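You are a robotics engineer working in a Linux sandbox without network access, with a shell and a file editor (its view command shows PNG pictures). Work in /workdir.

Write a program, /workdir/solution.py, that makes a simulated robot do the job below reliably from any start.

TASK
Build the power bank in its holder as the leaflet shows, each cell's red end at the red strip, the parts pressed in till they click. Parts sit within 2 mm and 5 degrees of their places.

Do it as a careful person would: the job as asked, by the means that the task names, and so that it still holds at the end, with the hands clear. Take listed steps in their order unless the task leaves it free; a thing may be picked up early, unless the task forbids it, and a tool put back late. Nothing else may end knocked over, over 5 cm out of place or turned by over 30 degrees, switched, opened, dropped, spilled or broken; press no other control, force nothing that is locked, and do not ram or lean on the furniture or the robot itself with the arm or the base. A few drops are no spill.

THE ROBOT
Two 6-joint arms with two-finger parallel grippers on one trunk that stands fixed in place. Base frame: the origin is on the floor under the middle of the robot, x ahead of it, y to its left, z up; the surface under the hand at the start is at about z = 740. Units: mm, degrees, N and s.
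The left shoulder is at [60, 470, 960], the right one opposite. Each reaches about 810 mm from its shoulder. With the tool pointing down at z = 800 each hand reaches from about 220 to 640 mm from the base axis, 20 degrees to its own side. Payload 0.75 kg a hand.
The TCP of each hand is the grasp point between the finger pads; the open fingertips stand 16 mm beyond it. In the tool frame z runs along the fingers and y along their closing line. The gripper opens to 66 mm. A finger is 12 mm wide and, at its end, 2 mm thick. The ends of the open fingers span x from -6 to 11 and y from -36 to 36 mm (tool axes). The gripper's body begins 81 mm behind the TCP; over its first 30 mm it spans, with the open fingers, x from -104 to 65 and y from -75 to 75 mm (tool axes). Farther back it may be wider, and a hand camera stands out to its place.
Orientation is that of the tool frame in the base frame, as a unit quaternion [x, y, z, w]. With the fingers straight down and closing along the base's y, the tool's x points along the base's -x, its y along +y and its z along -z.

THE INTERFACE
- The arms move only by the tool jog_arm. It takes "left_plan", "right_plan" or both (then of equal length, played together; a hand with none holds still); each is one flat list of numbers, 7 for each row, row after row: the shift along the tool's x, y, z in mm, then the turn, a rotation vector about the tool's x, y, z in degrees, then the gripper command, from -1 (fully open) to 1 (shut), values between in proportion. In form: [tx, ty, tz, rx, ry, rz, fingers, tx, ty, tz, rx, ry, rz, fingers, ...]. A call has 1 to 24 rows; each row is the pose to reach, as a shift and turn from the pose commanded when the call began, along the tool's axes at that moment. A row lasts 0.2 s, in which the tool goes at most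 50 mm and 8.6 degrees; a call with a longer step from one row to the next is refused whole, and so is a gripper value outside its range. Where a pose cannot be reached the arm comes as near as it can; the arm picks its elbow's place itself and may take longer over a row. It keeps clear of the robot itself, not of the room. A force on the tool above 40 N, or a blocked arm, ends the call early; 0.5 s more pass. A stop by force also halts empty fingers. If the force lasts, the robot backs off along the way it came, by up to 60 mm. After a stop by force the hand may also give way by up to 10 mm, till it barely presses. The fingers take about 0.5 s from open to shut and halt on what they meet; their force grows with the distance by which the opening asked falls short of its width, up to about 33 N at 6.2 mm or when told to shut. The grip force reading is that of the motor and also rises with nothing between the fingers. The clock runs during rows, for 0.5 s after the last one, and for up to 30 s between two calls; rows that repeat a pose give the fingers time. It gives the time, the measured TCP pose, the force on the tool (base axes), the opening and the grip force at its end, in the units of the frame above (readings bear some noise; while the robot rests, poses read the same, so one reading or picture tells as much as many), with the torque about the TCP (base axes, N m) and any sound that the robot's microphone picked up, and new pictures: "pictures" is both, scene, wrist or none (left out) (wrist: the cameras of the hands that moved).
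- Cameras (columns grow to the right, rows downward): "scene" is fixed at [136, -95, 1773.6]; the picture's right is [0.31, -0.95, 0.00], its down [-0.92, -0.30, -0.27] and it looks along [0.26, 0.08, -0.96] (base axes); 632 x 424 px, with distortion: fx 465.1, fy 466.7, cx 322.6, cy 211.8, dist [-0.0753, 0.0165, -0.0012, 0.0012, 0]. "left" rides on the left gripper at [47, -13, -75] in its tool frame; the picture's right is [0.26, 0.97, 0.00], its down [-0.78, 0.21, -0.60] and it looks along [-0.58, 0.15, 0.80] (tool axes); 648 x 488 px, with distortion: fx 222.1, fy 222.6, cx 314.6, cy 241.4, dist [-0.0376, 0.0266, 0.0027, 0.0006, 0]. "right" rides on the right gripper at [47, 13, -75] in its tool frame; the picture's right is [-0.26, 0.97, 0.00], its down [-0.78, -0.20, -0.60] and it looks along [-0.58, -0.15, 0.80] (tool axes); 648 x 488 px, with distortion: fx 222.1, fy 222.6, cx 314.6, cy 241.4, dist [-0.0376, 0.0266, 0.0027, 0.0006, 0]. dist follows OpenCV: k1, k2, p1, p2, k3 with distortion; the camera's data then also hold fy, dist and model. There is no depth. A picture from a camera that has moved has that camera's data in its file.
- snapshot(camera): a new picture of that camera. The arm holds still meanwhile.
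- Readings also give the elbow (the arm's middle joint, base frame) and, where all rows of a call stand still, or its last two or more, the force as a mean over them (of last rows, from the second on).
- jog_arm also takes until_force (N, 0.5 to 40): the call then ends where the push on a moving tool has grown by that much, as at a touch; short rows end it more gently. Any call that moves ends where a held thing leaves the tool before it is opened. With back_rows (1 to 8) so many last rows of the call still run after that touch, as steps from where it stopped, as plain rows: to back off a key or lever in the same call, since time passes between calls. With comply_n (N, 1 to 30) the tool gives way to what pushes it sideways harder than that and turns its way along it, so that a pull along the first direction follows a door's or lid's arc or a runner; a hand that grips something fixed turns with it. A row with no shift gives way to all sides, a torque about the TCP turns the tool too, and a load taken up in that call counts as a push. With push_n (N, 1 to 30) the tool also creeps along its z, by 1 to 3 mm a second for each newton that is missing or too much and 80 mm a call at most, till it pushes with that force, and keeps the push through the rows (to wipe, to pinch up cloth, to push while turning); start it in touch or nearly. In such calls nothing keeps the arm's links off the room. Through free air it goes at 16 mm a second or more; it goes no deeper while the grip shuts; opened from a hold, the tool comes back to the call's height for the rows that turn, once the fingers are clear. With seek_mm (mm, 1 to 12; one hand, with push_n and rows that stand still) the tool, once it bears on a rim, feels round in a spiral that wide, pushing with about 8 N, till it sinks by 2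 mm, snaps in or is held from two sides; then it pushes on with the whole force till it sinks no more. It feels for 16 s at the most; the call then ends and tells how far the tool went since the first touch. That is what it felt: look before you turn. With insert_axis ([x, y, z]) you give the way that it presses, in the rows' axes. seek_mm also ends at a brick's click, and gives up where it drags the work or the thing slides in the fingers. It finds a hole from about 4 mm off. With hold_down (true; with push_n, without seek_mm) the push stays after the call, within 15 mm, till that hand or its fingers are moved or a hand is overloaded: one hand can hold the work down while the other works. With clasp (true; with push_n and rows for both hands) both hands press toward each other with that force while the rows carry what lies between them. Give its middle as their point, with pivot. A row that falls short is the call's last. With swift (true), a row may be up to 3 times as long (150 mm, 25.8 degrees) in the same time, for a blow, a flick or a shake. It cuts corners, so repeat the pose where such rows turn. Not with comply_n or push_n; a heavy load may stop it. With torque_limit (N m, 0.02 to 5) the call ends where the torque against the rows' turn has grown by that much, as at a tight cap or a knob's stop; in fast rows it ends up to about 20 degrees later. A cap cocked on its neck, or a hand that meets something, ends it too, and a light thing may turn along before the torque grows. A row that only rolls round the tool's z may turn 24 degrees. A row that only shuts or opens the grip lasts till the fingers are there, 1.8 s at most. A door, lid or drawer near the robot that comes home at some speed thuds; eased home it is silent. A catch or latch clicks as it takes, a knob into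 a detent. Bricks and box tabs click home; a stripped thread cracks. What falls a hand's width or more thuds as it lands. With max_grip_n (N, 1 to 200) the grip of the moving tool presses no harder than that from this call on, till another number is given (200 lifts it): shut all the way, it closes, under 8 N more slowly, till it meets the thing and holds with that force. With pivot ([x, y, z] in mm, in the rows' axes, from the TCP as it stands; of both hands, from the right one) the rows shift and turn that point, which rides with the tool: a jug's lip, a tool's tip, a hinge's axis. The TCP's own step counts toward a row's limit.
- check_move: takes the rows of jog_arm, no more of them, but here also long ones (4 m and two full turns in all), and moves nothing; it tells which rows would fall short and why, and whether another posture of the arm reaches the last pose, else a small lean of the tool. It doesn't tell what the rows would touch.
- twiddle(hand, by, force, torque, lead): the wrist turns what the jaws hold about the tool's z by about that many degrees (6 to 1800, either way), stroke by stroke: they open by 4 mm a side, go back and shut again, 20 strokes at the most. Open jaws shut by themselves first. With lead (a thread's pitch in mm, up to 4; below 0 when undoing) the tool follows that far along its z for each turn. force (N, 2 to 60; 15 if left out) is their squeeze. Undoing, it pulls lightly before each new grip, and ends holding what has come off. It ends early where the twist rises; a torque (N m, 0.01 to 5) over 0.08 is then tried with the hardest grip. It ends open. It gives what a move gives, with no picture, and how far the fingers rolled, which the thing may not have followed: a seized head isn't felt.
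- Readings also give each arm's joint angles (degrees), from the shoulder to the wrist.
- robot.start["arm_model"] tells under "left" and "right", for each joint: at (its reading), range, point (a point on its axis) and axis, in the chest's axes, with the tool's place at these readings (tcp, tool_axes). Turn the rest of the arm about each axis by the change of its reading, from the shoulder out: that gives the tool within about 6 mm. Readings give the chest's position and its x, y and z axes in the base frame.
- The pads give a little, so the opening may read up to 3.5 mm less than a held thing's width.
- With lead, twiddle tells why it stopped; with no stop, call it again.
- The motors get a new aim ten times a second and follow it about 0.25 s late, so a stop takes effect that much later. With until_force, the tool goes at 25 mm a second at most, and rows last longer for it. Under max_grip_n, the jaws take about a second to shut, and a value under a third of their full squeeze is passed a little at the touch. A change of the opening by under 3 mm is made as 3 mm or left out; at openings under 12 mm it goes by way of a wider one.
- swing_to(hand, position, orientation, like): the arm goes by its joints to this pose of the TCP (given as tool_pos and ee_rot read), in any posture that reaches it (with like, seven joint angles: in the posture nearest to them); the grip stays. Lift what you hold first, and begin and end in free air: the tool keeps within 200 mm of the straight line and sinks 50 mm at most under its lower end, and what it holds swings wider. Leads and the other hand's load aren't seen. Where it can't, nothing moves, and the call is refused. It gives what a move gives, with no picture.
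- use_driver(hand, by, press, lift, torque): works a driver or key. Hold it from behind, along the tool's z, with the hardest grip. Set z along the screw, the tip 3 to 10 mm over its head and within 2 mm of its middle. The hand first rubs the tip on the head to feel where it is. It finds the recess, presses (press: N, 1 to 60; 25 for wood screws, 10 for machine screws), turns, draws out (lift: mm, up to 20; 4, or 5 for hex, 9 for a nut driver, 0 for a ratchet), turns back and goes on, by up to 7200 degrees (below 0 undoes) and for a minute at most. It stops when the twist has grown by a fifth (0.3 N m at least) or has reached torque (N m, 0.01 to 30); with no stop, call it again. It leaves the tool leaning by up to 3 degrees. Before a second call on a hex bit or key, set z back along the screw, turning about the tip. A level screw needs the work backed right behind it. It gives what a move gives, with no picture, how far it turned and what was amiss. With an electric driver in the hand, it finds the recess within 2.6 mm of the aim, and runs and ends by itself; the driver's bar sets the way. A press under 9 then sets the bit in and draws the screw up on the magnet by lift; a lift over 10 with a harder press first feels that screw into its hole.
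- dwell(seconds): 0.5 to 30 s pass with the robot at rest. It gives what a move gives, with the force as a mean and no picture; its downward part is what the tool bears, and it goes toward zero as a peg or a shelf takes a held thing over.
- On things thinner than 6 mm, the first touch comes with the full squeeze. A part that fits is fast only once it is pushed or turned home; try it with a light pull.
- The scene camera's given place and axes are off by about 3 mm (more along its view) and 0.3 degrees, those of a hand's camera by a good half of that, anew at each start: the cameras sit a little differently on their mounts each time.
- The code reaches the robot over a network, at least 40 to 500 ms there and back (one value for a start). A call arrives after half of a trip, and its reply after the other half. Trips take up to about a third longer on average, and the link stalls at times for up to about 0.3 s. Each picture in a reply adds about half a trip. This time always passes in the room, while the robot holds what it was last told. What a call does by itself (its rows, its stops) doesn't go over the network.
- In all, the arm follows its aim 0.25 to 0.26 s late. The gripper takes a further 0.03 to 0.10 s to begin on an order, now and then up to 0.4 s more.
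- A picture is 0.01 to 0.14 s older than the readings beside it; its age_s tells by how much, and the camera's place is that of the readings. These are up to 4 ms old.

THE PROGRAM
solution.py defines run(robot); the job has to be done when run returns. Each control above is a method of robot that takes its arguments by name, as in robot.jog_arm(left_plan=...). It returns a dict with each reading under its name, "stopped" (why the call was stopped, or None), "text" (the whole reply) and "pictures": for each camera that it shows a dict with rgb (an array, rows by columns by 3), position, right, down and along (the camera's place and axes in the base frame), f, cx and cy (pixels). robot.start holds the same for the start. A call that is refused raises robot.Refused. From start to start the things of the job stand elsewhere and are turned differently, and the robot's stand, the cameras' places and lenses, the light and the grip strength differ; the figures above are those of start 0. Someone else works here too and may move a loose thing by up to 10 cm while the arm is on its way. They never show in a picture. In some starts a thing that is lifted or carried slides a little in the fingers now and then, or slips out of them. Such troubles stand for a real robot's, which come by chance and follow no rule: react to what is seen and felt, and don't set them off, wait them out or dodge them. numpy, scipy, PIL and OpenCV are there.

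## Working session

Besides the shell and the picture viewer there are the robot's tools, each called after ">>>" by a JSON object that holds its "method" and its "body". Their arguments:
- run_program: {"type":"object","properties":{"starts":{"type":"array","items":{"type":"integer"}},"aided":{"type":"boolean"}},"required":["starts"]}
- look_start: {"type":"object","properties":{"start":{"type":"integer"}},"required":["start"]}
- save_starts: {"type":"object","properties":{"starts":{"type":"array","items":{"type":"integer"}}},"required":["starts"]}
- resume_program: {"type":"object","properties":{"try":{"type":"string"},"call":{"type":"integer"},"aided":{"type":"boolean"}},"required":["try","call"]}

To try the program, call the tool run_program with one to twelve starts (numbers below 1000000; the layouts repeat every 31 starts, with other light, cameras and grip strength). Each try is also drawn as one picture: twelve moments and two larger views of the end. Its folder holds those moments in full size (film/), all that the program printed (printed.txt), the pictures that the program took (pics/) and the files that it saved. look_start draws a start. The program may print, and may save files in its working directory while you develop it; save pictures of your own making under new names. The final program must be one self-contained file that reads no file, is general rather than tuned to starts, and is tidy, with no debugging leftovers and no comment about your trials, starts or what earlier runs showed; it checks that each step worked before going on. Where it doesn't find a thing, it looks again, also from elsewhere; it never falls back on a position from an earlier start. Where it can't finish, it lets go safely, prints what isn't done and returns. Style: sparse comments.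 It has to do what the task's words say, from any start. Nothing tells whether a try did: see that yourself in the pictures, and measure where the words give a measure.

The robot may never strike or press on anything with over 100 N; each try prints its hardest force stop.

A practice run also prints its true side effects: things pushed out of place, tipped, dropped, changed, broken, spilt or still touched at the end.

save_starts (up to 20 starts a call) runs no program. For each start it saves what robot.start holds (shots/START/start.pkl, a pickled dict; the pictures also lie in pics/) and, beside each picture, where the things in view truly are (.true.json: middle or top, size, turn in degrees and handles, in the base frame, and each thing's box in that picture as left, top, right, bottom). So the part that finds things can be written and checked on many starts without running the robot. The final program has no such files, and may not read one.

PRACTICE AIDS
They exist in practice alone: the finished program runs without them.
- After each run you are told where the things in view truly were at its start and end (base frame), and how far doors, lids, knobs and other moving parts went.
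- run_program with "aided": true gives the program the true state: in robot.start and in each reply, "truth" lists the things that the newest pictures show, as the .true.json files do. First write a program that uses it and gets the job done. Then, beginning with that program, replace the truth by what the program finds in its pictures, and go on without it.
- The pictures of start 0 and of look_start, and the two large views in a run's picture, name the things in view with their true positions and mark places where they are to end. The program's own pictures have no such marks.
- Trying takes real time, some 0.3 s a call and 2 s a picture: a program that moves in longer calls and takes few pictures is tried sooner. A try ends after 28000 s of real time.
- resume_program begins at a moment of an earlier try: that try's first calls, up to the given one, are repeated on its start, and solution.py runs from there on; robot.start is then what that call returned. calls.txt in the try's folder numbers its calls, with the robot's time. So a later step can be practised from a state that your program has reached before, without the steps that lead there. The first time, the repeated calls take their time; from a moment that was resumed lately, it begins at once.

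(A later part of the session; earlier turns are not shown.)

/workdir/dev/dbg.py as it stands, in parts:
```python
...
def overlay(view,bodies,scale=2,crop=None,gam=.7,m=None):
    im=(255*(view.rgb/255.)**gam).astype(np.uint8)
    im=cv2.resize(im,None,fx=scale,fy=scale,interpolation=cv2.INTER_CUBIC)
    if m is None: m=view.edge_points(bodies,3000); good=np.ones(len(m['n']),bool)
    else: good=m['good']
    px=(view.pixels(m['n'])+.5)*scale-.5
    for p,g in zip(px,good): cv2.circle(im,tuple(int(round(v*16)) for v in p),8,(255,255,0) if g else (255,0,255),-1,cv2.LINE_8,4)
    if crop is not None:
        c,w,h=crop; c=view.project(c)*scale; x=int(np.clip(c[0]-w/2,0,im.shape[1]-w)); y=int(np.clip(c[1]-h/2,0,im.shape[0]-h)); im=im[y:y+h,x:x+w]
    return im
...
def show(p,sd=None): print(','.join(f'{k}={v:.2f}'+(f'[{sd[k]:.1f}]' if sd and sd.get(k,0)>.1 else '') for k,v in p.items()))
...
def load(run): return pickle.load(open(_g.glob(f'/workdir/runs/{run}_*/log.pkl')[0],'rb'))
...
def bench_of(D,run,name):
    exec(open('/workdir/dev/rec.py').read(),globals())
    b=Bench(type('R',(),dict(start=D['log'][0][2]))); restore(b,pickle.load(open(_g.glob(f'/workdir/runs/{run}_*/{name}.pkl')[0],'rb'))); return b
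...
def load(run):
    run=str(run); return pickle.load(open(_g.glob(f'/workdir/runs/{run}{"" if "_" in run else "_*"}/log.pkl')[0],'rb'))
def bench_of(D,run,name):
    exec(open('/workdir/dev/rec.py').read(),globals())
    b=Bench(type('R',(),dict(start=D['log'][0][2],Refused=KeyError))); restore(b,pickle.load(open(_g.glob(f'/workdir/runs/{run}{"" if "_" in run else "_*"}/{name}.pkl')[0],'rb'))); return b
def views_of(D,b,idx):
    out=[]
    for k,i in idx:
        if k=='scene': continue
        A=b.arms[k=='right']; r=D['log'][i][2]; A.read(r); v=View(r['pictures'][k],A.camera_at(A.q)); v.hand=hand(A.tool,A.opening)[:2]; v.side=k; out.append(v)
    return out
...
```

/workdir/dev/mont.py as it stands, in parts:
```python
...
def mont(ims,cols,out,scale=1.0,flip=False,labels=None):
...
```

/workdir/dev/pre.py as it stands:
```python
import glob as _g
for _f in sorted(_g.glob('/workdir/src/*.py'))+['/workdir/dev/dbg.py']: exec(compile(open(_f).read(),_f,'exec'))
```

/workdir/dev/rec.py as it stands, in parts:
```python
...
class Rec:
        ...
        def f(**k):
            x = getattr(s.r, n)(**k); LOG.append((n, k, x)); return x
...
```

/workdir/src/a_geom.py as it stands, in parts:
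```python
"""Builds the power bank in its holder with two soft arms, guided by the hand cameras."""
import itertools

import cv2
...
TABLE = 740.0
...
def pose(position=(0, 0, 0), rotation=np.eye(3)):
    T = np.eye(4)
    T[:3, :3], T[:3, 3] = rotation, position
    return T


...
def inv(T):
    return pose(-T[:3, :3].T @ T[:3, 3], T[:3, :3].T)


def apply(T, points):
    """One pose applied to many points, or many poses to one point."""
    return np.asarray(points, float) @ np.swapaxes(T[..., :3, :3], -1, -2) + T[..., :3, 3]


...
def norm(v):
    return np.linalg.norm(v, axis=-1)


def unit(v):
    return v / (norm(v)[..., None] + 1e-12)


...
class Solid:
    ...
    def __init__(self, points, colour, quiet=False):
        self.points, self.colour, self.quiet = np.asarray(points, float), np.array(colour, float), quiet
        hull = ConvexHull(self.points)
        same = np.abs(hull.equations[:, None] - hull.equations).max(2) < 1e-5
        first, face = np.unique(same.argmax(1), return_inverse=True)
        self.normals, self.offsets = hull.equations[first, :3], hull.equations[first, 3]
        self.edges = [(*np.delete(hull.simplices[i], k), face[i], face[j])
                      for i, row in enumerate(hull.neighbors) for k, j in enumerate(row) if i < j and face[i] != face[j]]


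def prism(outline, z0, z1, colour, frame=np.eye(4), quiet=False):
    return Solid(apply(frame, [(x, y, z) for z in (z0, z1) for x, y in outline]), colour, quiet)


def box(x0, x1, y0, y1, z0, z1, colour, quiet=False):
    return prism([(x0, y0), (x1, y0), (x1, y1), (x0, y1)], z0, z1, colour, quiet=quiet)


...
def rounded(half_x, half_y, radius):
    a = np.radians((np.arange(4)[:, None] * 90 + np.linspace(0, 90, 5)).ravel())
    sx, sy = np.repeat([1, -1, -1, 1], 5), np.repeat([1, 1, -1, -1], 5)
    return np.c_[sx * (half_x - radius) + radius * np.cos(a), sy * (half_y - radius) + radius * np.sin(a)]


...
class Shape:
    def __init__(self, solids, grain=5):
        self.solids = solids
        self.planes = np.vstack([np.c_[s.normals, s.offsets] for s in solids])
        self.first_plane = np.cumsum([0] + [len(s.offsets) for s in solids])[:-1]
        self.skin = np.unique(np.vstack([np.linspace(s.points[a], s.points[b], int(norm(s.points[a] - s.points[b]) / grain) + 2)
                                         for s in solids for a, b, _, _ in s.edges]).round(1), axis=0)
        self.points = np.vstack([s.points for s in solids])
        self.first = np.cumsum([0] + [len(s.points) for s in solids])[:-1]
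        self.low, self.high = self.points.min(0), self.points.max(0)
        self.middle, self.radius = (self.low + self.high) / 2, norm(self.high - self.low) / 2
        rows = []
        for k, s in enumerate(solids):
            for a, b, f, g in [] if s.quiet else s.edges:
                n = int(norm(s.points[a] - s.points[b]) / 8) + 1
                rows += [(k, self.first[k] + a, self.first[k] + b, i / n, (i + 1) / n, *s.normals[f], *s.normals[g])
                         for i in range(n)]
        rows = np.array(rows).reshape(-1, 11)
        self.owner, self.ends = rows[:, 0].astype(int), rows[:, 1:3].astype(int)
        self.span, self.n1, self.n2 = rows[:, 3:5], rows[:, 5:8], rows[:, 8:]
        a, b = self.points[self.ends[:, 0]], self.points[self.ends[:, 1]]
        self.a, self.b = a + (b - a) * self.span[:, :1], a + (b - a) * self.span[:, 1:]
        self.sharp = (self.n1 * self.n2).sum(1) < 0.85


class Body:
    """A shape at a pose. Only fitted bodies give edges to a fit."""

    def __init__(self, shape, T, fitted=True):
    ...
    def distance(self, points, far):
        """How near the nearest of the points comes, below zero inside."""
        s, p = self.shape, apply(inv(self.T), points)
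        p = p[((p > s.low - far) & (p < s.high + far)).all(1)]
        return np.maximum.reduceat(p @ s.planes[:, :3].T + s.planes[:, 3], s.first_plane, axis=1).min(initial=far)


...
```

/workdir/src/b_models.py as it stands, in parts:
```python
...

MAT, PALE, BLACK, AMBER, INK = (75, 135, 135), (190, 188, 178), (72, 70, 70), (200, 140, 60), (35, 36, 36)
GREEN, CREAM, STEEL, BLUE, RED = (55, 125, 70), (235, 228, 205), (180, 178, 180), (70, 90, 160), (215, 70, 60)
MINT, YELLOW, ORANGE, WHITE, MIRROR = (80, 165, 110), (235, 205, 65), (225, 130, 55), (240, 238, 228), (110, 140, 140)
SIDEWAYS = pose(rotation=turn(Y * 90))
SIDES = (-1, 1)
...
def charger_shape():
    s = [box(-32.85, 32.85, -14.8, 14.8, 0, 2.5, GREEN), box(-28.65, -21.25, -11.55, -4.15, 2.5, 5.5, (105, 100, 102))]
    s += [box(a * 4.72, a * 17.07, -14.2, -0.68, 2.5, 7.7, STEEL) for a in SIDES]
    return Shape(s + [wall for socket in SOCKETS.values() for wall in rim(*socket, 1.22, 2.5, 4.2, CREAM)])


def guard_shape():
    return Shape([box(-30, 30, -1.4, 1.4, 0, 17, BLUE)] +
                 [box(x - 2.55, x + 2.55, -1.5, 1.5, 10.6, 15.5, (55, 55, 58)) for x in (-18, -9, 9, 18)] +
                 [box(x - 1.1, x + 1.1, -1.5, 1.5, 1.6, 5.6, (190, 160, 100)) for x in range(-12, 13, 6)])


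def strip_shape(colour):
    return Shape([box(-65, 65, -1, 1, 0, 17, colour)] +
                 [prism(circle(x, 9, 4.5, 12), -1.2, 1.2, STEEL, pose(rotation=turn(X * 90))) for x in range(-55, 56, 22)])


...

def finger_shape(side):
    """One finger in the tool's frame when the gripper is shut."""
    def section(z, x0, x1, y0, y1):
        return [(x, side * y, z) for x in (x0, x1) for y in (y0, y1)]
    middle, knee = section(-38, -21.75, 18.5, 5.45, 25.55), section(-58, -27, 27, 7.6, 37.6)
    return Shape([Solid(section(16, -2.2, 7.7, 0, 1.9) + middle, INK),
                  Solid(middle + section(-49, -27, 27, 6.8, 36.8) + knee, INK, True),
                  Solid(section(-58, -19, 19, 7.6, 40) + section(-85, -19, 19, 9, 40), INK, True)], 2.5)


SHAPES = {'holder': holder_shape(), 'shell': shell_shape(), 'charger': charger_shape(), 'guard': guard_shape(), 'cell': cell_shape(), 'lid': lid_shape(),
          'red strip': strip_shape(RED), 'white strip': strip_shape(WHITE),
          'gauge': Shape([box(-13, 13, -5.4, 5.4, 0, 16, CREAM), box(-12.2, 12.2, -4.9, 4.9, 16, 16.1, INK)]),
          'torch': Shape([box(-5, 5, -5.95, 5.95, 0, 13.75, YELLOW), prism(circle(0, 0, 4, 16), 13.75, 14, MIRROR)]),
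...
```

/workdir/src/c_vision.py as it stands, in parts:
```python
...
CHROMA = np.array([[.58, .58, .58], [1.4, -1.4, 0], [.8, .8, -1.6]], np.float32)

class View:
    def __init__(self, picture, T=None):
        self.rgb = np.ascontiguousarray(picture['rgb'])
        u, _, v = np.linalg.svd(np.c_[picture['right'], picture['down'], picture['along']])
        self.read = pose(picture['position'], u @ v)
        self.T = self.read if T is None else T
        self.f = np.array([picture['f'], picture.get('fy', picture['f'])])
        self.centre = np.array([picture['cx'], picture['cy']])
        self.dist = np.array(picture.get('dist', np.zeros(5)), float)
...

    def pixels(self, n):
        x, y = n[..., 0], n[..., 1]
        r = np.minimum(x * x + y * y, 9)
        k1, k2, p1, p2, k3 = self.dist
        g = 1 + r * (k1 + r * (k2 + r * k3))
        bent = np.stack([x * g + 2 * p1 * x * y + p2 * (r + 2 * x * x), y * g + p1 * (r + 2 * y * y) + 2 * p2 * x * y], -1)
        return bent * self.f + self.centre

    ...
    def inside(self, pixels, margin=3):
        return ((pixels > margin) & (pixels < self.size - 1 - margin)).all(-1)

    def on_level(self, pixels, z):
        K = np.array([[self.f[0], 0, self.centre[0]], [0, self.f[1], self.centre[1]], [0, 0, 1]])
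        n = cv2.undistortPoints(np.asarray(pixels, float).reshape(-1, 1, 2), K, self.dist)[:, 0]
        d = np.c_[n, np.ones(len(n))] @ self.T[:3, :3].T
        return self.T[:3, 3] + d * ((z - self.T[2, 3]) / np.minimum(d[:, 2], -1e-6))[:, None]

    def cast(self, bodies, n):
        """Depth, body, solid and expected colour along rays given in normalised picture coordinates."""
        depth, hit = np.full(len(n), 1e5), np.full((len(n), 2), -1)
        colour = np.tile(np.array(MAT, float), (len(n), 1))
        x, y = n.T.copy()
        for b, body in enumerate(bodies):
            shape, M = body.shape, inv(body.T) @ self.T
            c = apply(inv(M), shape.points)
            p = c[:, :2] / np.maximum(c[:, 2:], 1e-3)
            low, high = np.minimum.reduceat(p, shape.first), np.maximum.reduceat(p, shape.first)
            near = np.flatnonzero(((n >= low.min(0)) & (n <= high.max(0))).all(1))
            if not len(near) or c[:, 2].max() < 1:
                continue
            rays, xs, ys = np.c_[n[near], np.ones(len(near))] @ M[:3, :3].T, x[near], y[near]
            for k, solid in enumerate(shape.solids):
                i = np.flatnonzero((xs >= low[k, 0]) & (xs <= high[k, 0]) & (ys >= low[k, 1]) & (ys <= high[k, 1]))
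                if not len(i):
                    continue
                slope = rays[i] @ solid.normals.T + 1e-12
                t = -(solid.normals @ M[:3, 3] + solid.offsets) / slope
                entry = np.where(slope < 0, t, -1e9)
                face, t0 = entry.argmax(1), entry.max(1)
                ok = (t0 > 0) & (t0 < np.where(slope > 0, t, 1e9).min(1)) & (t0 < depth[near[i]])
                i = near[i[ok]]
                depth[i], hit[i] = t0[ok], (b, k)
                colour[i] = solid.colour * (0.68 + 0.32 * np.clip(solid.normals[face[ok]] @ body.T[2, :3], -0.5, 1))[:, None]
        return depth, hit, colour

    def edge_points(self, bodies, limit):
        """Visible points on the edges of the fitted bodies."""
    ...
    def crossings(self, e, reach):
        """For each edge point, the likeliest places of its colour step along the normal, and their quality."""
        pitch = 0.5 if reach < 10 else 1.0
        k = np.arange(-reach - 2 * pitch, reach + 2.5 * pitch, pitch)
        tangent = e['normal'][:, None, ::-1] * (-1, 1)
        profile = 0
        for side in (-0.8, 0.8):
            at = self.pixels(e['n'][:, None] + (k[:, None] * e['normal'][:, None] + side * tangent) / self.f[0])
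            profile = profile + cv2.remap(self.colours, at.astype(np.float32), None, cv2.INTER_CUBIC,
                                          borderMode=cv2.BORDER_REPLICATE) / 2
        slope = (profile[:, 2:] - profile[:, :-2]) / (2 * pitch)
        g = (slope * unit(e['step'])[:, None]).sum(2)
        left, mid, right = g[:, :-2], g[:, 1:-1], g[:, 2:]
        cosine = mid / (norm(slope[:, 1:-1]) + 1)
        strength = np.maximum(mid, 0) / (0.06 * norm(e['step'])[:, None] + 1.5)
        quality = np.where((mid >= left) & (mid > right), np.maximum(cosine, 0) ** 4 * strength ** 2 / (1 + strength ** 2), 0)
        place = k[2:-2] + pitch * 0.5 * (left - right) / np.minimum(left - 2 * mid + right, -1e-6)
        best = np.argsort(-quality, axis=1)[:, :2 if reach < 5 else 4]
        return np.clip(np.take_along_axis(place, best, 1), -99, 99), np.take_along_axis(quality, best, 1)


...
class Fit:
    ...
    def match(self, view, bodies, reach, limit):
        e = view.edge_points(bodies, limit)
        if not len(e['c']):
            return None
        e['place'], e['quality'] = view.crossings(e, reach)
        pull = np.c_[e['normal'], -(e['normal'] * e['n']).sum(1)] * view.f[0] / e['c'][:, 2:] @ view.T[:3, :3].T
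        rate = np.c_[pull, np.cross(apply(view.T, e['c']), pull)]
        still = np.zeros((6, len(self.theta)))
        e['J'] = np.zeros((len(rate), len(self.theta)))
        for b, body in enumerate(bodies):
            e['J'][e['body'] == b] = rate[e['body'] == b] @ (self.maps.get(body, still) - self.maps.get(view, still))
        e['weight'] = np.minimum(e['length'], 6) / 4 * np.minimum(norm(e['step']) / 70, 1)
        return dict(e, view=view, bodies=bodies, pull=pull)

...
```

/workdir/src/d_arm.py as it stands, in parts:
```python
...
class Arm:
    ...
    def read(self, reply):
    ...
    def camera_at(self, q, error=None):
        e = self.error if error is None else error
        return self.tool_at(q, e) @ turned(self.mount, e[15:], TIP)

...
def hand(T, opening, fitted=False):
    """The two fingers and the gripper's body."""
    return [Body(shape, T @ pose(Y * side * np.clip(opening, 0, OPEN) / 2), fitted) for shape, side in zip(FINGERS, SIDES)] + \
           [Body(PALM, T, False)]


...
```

```bash
cd /workdir && python - <<'E'
s=open('src/a_geom.py').read()
s=s.replace("""        hull = ConvexHull(self.points)
""","""        self.hull = hull = ConvexHull(self.points)
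""")
s=s.replace("""        self.sharp = (self.n1 * self.n2).sum(1) < 0.85
""","""        self.sharp = (self.n1 * self.n2).sum(1) < 0.85

    def distances(self, points):
        \"\"\"How far each point is from the shape, below zero inside.\"\"\"
        return np.maximum.reduceat(points @ self.planes[:, :3].T + self.planes[:, 3], self.first_plane, axis=1).min(1)
""")
s=s.replace("""        \"\"\"How near the nearest of the points comes, below zero inside.\"\"\"
        s, p = self.shape, apply(inv(self.T), points)
        p = p[((p > s.low - far) & (p < s.high + far)).all(1)]
        return np.maximum.reduceat(p @ s.planes[:, :3].T + s.planes[:, 3], s.first_plane, axis=1).min(initial=far)
""","""        s, p = self.shape, apply(inv(self.T), points)
        return s.distances(p[((p > s.low - far) & (p < s.high + far)).all(1)]).min(initial=far)
""")
s=s.replace("""        self.points, self.colour, self.quiet = np.asarray(points, float), np.array(colour, float), quiet""","""        self.points, self.colour, self.quiet = np.asarray(points, float), colour, quiet""")
open('src/a_geom.py','w').write(s)

s=open('src/b_models.py').read()
a=s.index('MAT, PALE'); b=s.index('SIDEWAYS')
s=s[:a]+'''MAT, PALE, BLACK, AMBER, INK = (78, 130, 133), (180, 179, 172), (66, 65, 65), (190, 132, 55), (35, 36, 36)
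GREEN, CREAM, STEEL, BLUE, RED = (48, 112, 60), (215, 208, 185), (170, 170, 174), (60, 78, 145), (215, 70, 60)
MINT, YELLOW, ORANGE, WHITE = (75, 165, 108), (225, 205, 65), (220, 125, 55), (230, 229, 222)
MIRROR, CHIP, GOLD = (110, 140, 140), (80, 78, 80), (190, 160, 100)
'''+s[b:]
s=s.replace("(105, 100, 102)","CHIP").replace("(55, 55, 58)","CHIP").replace("(190, 160, 100)","GOLD")
s=s.replace("box(-13, 13, -5.4, 5.4, 0, 16, CREAM)","box(-13, 13, -5.4, 5.4, 0, 16, WHITE)")
s=s.replace('''def finger_shape''','''def tray_shape(half_x, blocks):
    """A tray with its rails and stands, each given by its middle, half size and top."""
    return Shape([prism(rounded(half_x - 0.3, 84.7, 7), 0, 6, PALE)] +
                 [box(x - a, x + a, y - b, y + b, 6, top, PALE, True) for x, y, a, b, top in blocks])


def finger_shape''')
s=s.replace("""          'red strip': strip_shape(RED),""","""          'long tray': tray_shape(150, [(x, y + s * 8, 23, 1.3, 9) for x in (-104, -6) for y in (-54, 0, 54) for s in SIDES] +
                                  [(x + s * 3.2, y, 2, 5, 12) for x in (72, 118) for y in (-44, 44) for s in SIDES]),
          'short tray': tray_shape(100, [(73.5 + s * 3.8, y, 2, 5, 12) for y in (16, 55.5) for s in SIDES] +
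                                   [(0, 54, 10.5, 4.3, 11), (-60, -25, 4, 4.8, 11), (-66, 45, 3, 3, 11), (46, -48, 24, 10, 15)]),
          'red strip': strip_shape(RED),""")
open('src/b_models.py','w').write(s)

s=open('src/c_vision.py').read()
a=s.index('class View:'); b=s.index('    def pixels(')
s=s[:a]+'''def tones(rgb):
    """Lightness and the two parts of the hue, of which shade changes only the first."""
    return np.log(np.asarray(rgb, np.float32) + 8) @ (CHROMA.T / np.float32([1.74, 1.98, 1.96]))


def white_balance(rgb, gain):
    """The gains that give the mat its known colour, or the former ones where too little of it shows."""
    p = rgb[::4, ::4].reshape(-1, 3) * gain + 5
    mat = (p[:, 1] > 1.28 * p[:, 0]) & (np.abs(np.log(p[:, 2] / p[:, 1])) < 0.22) & (p[:, 1] > 50)
    return gain * MAT / (np.median(p[mat], 0) - 5) if mat.mean() > 0.08 else gain


class View:
    def __init__(self, picture, T=None, gain=np.ones(3), fingers=()):
        u, _, v = np.linalg.svd(np.c_[picture['right'], picture['down'], picture['along']])
        self.T = pose(picture['position'], u @ v) if T is None else T
        self.f = np.array([picture['f'], picture.get('fy', picture['f'])])
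        self.centre = np.array([picture['cx'], picture['cy']])
        self.dist = np.array(picture.get('dist', np.zeros(5)), float)
        self.gain = white_balance(picture['rgb'], gain)
        self.rgb = cv2.GaussianBlur((picture['rgb'] * self.gain).astype(np.float32), (0, 0), 0.6)
        self.size = np.array(self.rgb.shape[1::-1])
        self.colours = cv2.transform(self.rgb, CHROMA)
        self.fingers, self.maps = list(fingers), {}

    @functools.cached_property
    def tones(self):
        return np.moveaxis(tones(self.rgb), 2, 0)

    def likeness(self, colour):
        """How much each pixel looks like a colour, from 0 to 1."""
        if colour not in self.maps:
            (light, a, b), (own_light, own_a, own_b) = self.tones, tones(colour)
            vivid, own_vivid = np.hypot(a, b), np.hypot(own_a, own_b)
            grey = np.exp(-0.5 * (vivid / 0.16) ** 2)
            if colour == MIRROR:
                like = 1 - np.maximum(self.likeness(YELLOW), self.likeness(MINT))
            elif colour == WHITE:
                reach = int(30 * self.f[0] / (self.T[2, 3] - TABLE)) + 3
                around = cv2.morphologyEx(cv2.medianBlur(light, 5), cv2.MORPH_OPEN, np.ones((reach, reach)))
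                like = grey * np.clip((light - around - 0.04) / 0.1, 0, 1) * np.clip((light - own_light + 0.65) / 0.3, 0, 1)
            elif own_vivid < 0.2:
                like = grey * np.exp(-0.5 * ((light - own_light) / 0.4) ** 2)
            else:
                off = np.arctan2(b * own_a - a * own_b, a * own_a + b * own_b)
                like = np.exp(-0.5 * (off / np.radians(12)) ** 2) * np.clip(vivid / own_vivid * 3 - 0.6, 0, 1)
            self.maps[colour] = like.astype(np.float32)
        return self.maps[colour]

    def rays(self, pixels):
        K = np.array([[self.f[0], 0, self.centre[0]], [0, self.f[1], self.centre[1]], [0, 0, 1]])
        return cv2.undistortPoints(np.asarray(pixels, float).reshape(-1, 1, 2), K, self.dist)[:, 0]

    def depths(self, bodies):
        """A coarse picture of how far off the fingers and the given bodies are."""
        grid = np.stack(np.meshgrid(*(np.arange(2, n, 4) for n in self.size)), -1)
        depth = self.cast(bodies + self.fingers, self.rays(grid))[0].reshape(grid.shape[:2])
        return np.where(cv2.erode(depth, np.ones((3, 3))) < 60, 0, depth).astype(np.float32)

'''+s[b:]
a=s.index('    def on_level('); b=s.index('    def cast(')
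s=s[:a]+'''    def on_level(self, pixels, z):
        n = self.rays(pixels)
        d = np.c_[n, np.ones(len(n))] @ self.T[:3, :3].T
        return self.T[:3, 3] + d * ((z - self.T[2, 3]) / np.minimum(d[:, 2], -1e-6))[:, None]

'''+s[b:]
s=s.replace("colour[i] = solid.colour * (0.68 + 0.32 * np.clip(solid.normals[face[ok]] @ body.T[2, :3], -0.5, 1))[:, None]",
"colour[i] = np.outer(0.7 + 0.3 * np.clip(solid.normals[face[ok]] @ body.T[2, :3], -0.5, 1), solid.colour)")
s=s.replace("colour = np.tile(np.array(MAT, float), (len(n), 1))","colour = np.tile(np.multiply(MAT, 0.85), (len(n), 1))")
s=s.replace("""        slope = (profile[:, 2:] - profile[:, :-2]) / (2 * pitch)
        g = (slope * unit(e['step'])[:, None]).sum(2)
""","""        trust = np.ones_like(e['step'])
        trust[:, 0] = 1 / np.hypot(1, norm(e['step'][:, 1:]) / 35)  # where the hue changes, lightness tells little
        step, slope = e['step'] * trust, (profile[:, 2:] - profile[:, :-2]) / (2 * pitch) * trust[:, None]
        g = (slope * unit(step)[:, None]).sum(2)
""").replace("(0.06 * norm(e['step'])[:, None] + 1.5)","(0.06 * norm(step)[:, None] + 1.5)")
s=s.replace("e = view.edge_points(bodies, limit)","bodies = bodies + view.fingers\n        e = view.edge_points(bodies, limit)")
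s+='''

class Marks:
    """Points on a shape with their colours, and points round its outline that should not have its main colour."""

    def __init__(self, shape, main, count=110):
        rng, rows = np.random.default_rng(0), []
        self.colours = list(dict.fromkeys([main] + [s.colour for s in shape.solids]))
        corners = [s.points[s.hull.simplices] for s in shape.solids]
        areas = [norm(np.cross(c[:, 1] - c[:, 0], c[:, 2] - c[:, 0])) for c in corners]
        density = 6000 / sum(a.sum() for a in areas)
        for s, c, area in zip(shape.solids, corners, areas):
            i = rng.choice(len(c), int(area.sum() * density), p=area / area.sum())
            points, normals = (rng.dirichlet(np.ones(3), len(i))[..., None] * c[i]).sum(1), s.hull.equations[i, :3]
            rows.append(np.c_[points, normals, np.full(len(i), self.colours.index(s.colour))][shape.distances(points + 0.03 * normals) > 0])
        rows = rng.permutation(np.vstack(rows))
        shares = np.bincount(rows[:, 6].astype(int)) ** 0.6
        rows = np.vstack([rows[rows[:, 6] == k][:int(count * part / shares.sum() + 0.5)] for k, part in enumerate(shares)])
        self.normals, self.colour = rows[:, 3:6], rows[:, 6].astype(int)
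        half, ring = (shape.high - shape.low) / 2, []
        for (k, along), a, b in itertools.product(enumerate(np.eye(3)), SIDES, SIDES):
            n1, n2, n = a * np.roll(along, 1), b * np.roll(along, 2), int(12 * half[k] / half.sum() + 0.7)
            ring += [np.r_[shape.middle + (n1 + n2) * (half + 2 + shape.radius / 30) + along * half * u, n1, n2]
                     for u in np.linspace(-1, 1, 2 * n + 1)[1::2]]
        self.ring, self.points = np.array(ring), np.vstack([rows[:, :3], np.array(ring)[:, :3]])

    def agreement(self, poses, sights):
        """How well each pose agrees with the views' colours, up to 1, and how much of the shape they show."""
        sums, count = np.zeros((5, len(poses))), len(self.normals)
        for view, depths in sights:
            like = np.array([view.likeness(c) for c in self.colours])
            M = (inv(view.T) @ poses).astype(np.float32)
            near = np.flatnonzero((M[:, 2, 3] > 15) & (np.abs(M[:, :2, 3]) < 1.7 * M[:, 2:3, 3]).all(1))
            for i in np.array_split(near, len(near) // 3000 + 1):
                c = np.float32(self.points) @ M[i, :3, :3].swapaxes(1, 2) + M[i, None, :3, 3]
                at = view.pixels(c[..., :2] / np.maximum(c[..., 2:], 1))
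                x, y = np.moveaxis(np.clip(at + 0.5, 0, view.size - 3).astype(int), 2, 0)
                free = view.inside(at) & (c[..., 2] < depths[y // 4, x // 4] + 8)
                eye = -(M[i, None, :3, 3] @ M[i, :3, :3])[:, 0]
                scale, far = (view.f[0] / norm(eye))[:, None], norm(eye)[:, None]
                facing = np.maximum(eye @ self.normals.T - (self.points[:count] * self.normals).sum(1), 0) / far
                outline = (eye @ self.ring[:, 3:6].T > 0) != (eye @ self.ring[:, 6:].T > 0)
                on, off = facing * free[:, :count] * scale, outline * free[:, count:] * scale
                sums[:4, i] += np.sum([on * like[self.colour, y[:, :count], x[:, :count]], on], 2).tolist() + \\
                    np.sum([off * like[0, y[:, count:], x[:, count:]], off], 2).tolist()
                sums[4, i] += (facing * free[:, :count]).sum(1) / (facing.sum(1) + 1e-6)
        return (sums[0] / (sums[1] + 1e-6) - sums[2] / (sums[3] + 1e-6)) * sums[4] / (sums[4] + 0.15), sums[4]
'''
open('src/c_vision.py','w').write(s)
s=open('src/a_geom.py').read().replace("import itertools\n","import functools\nimport itertools\n"); open('src/a_geom.py','w').write(s)
s=open('dev/dbg.py').read()
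s=s.replace("v=View(r['pictures'][k],A.camera_at(A.q)); v.hand=hand(A.tool,A.opening)[:2]","v=View(r['pictures'][k],A.camera_at(A.q),fingers=hand(A.tool,A.opening)[:2])")
s=s.replace("(255*(view.rgb/255.)**gam)","(255*(view.rgb.clip(0,255)/255.)**gam)")
open('dev/dbg.py','w').write(s)
E
cat > /tmp/a8.py <<'E'
exec(open('/workdir/dev/pre.py').read())
ims=[]
for s,i in ((7,0),(7,4),(2,4),(18,3),(1,1),(5,5)):
    D=load(f'019_start{s}'); b=bench_of(D,f'019_start{s}','a'); v=views_of(D,b,D['V'])[i]
    m=sum(v.likeness(c)[...,None]*np.array(o) for c,o in ((MINT,(0,255,0)),(RED,(255,0,0)),(YELLOW,(255,255,0)),(ORANGE,(255,0,255)),(BLUE,(0,0,255)),(PALE,(80,80,80)),(WHITE,(175,175,175))))
    ims+=[v.rgb.clip(0,255).astype(np.uint8),m.clip(0,255).astype(np.uint8)]
mont(ims,4,'v/a.png',.7,True)
E
python /tmp/a8.py
```

```text
Traceback (most recent call last):
  File "/tmp/a8.py", line 1, in <module>
    exec(open('/workdir/dev/pre.py').read())
    ~~~~^^^^^^^^^^^^^^^^^^^^^^^^^^^^^^^^^^^^
  File "<string>", line 2, in <module>
  File "/workdir/src/b_models.py", line 8, in <module>
    MIRROR, CHIP, GOLD = (110, 140, 140), (80, 78, 80), GOLD
                                                        ^^^^
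NameError: name 'GOLD' is not defined
```

View /workdir/v/a.png

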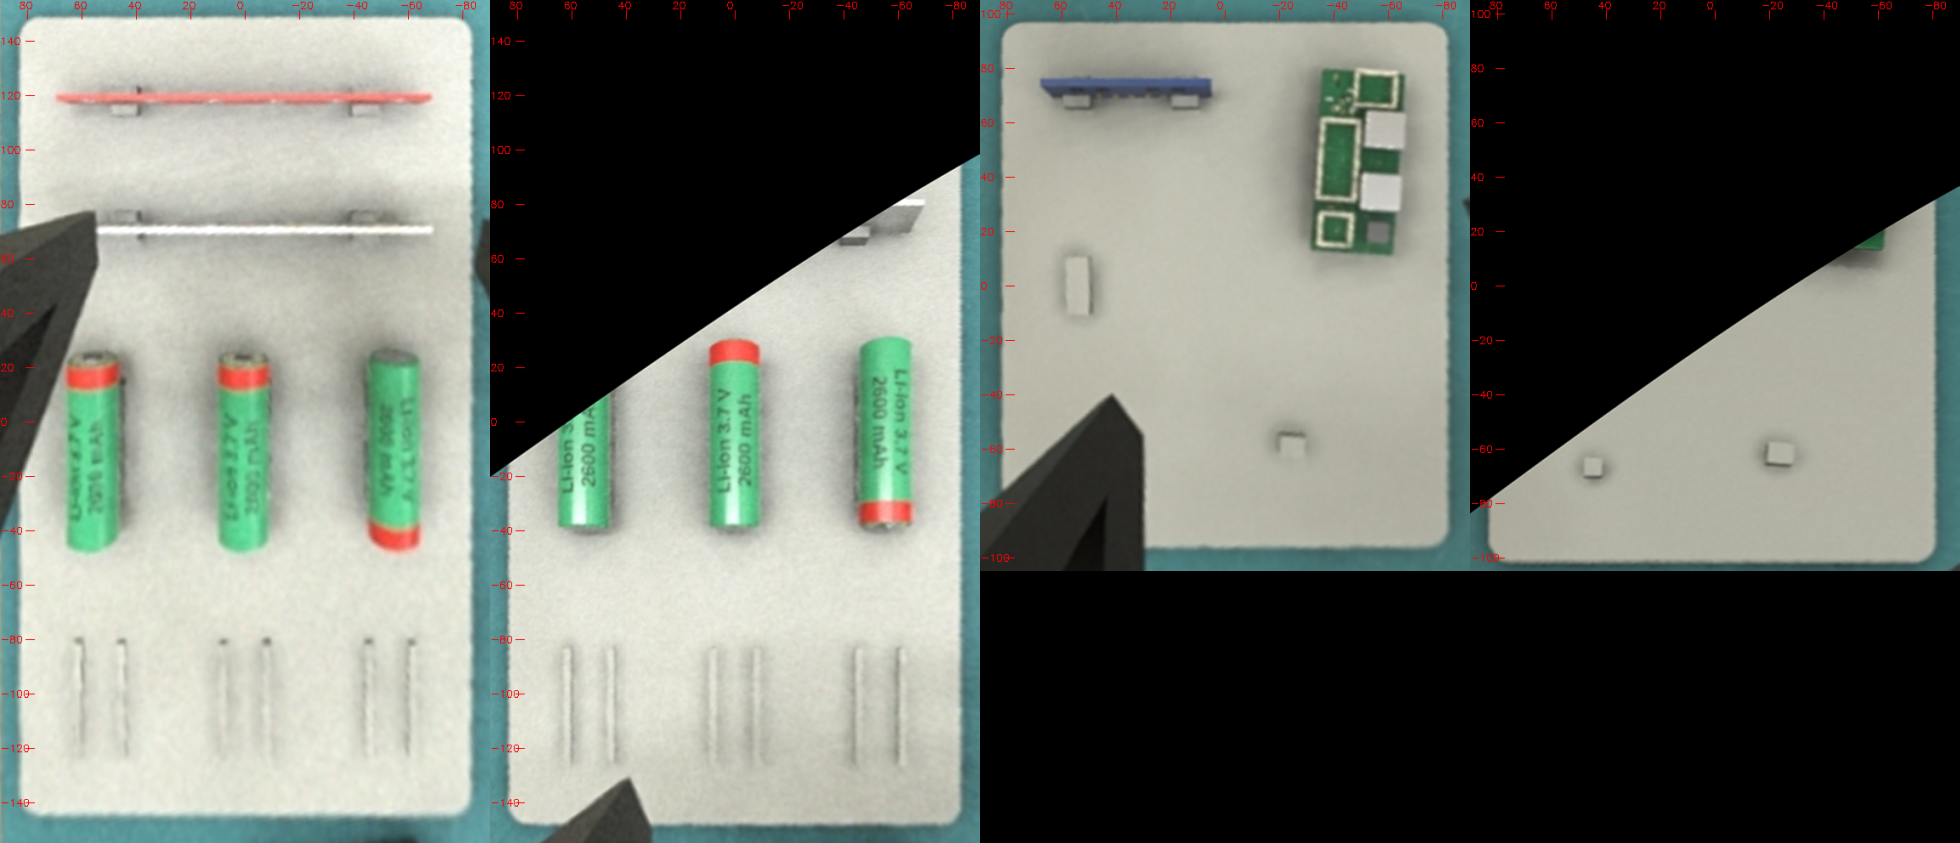

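```bash
cd /workdir && sed -i 's/(80, 78, 80), GOLD/(80, 78, 80), (190, 160, 100)/' src/b_models.py && rm v/a.png && python /tmp/a8.py
```

```text
(no output)
```

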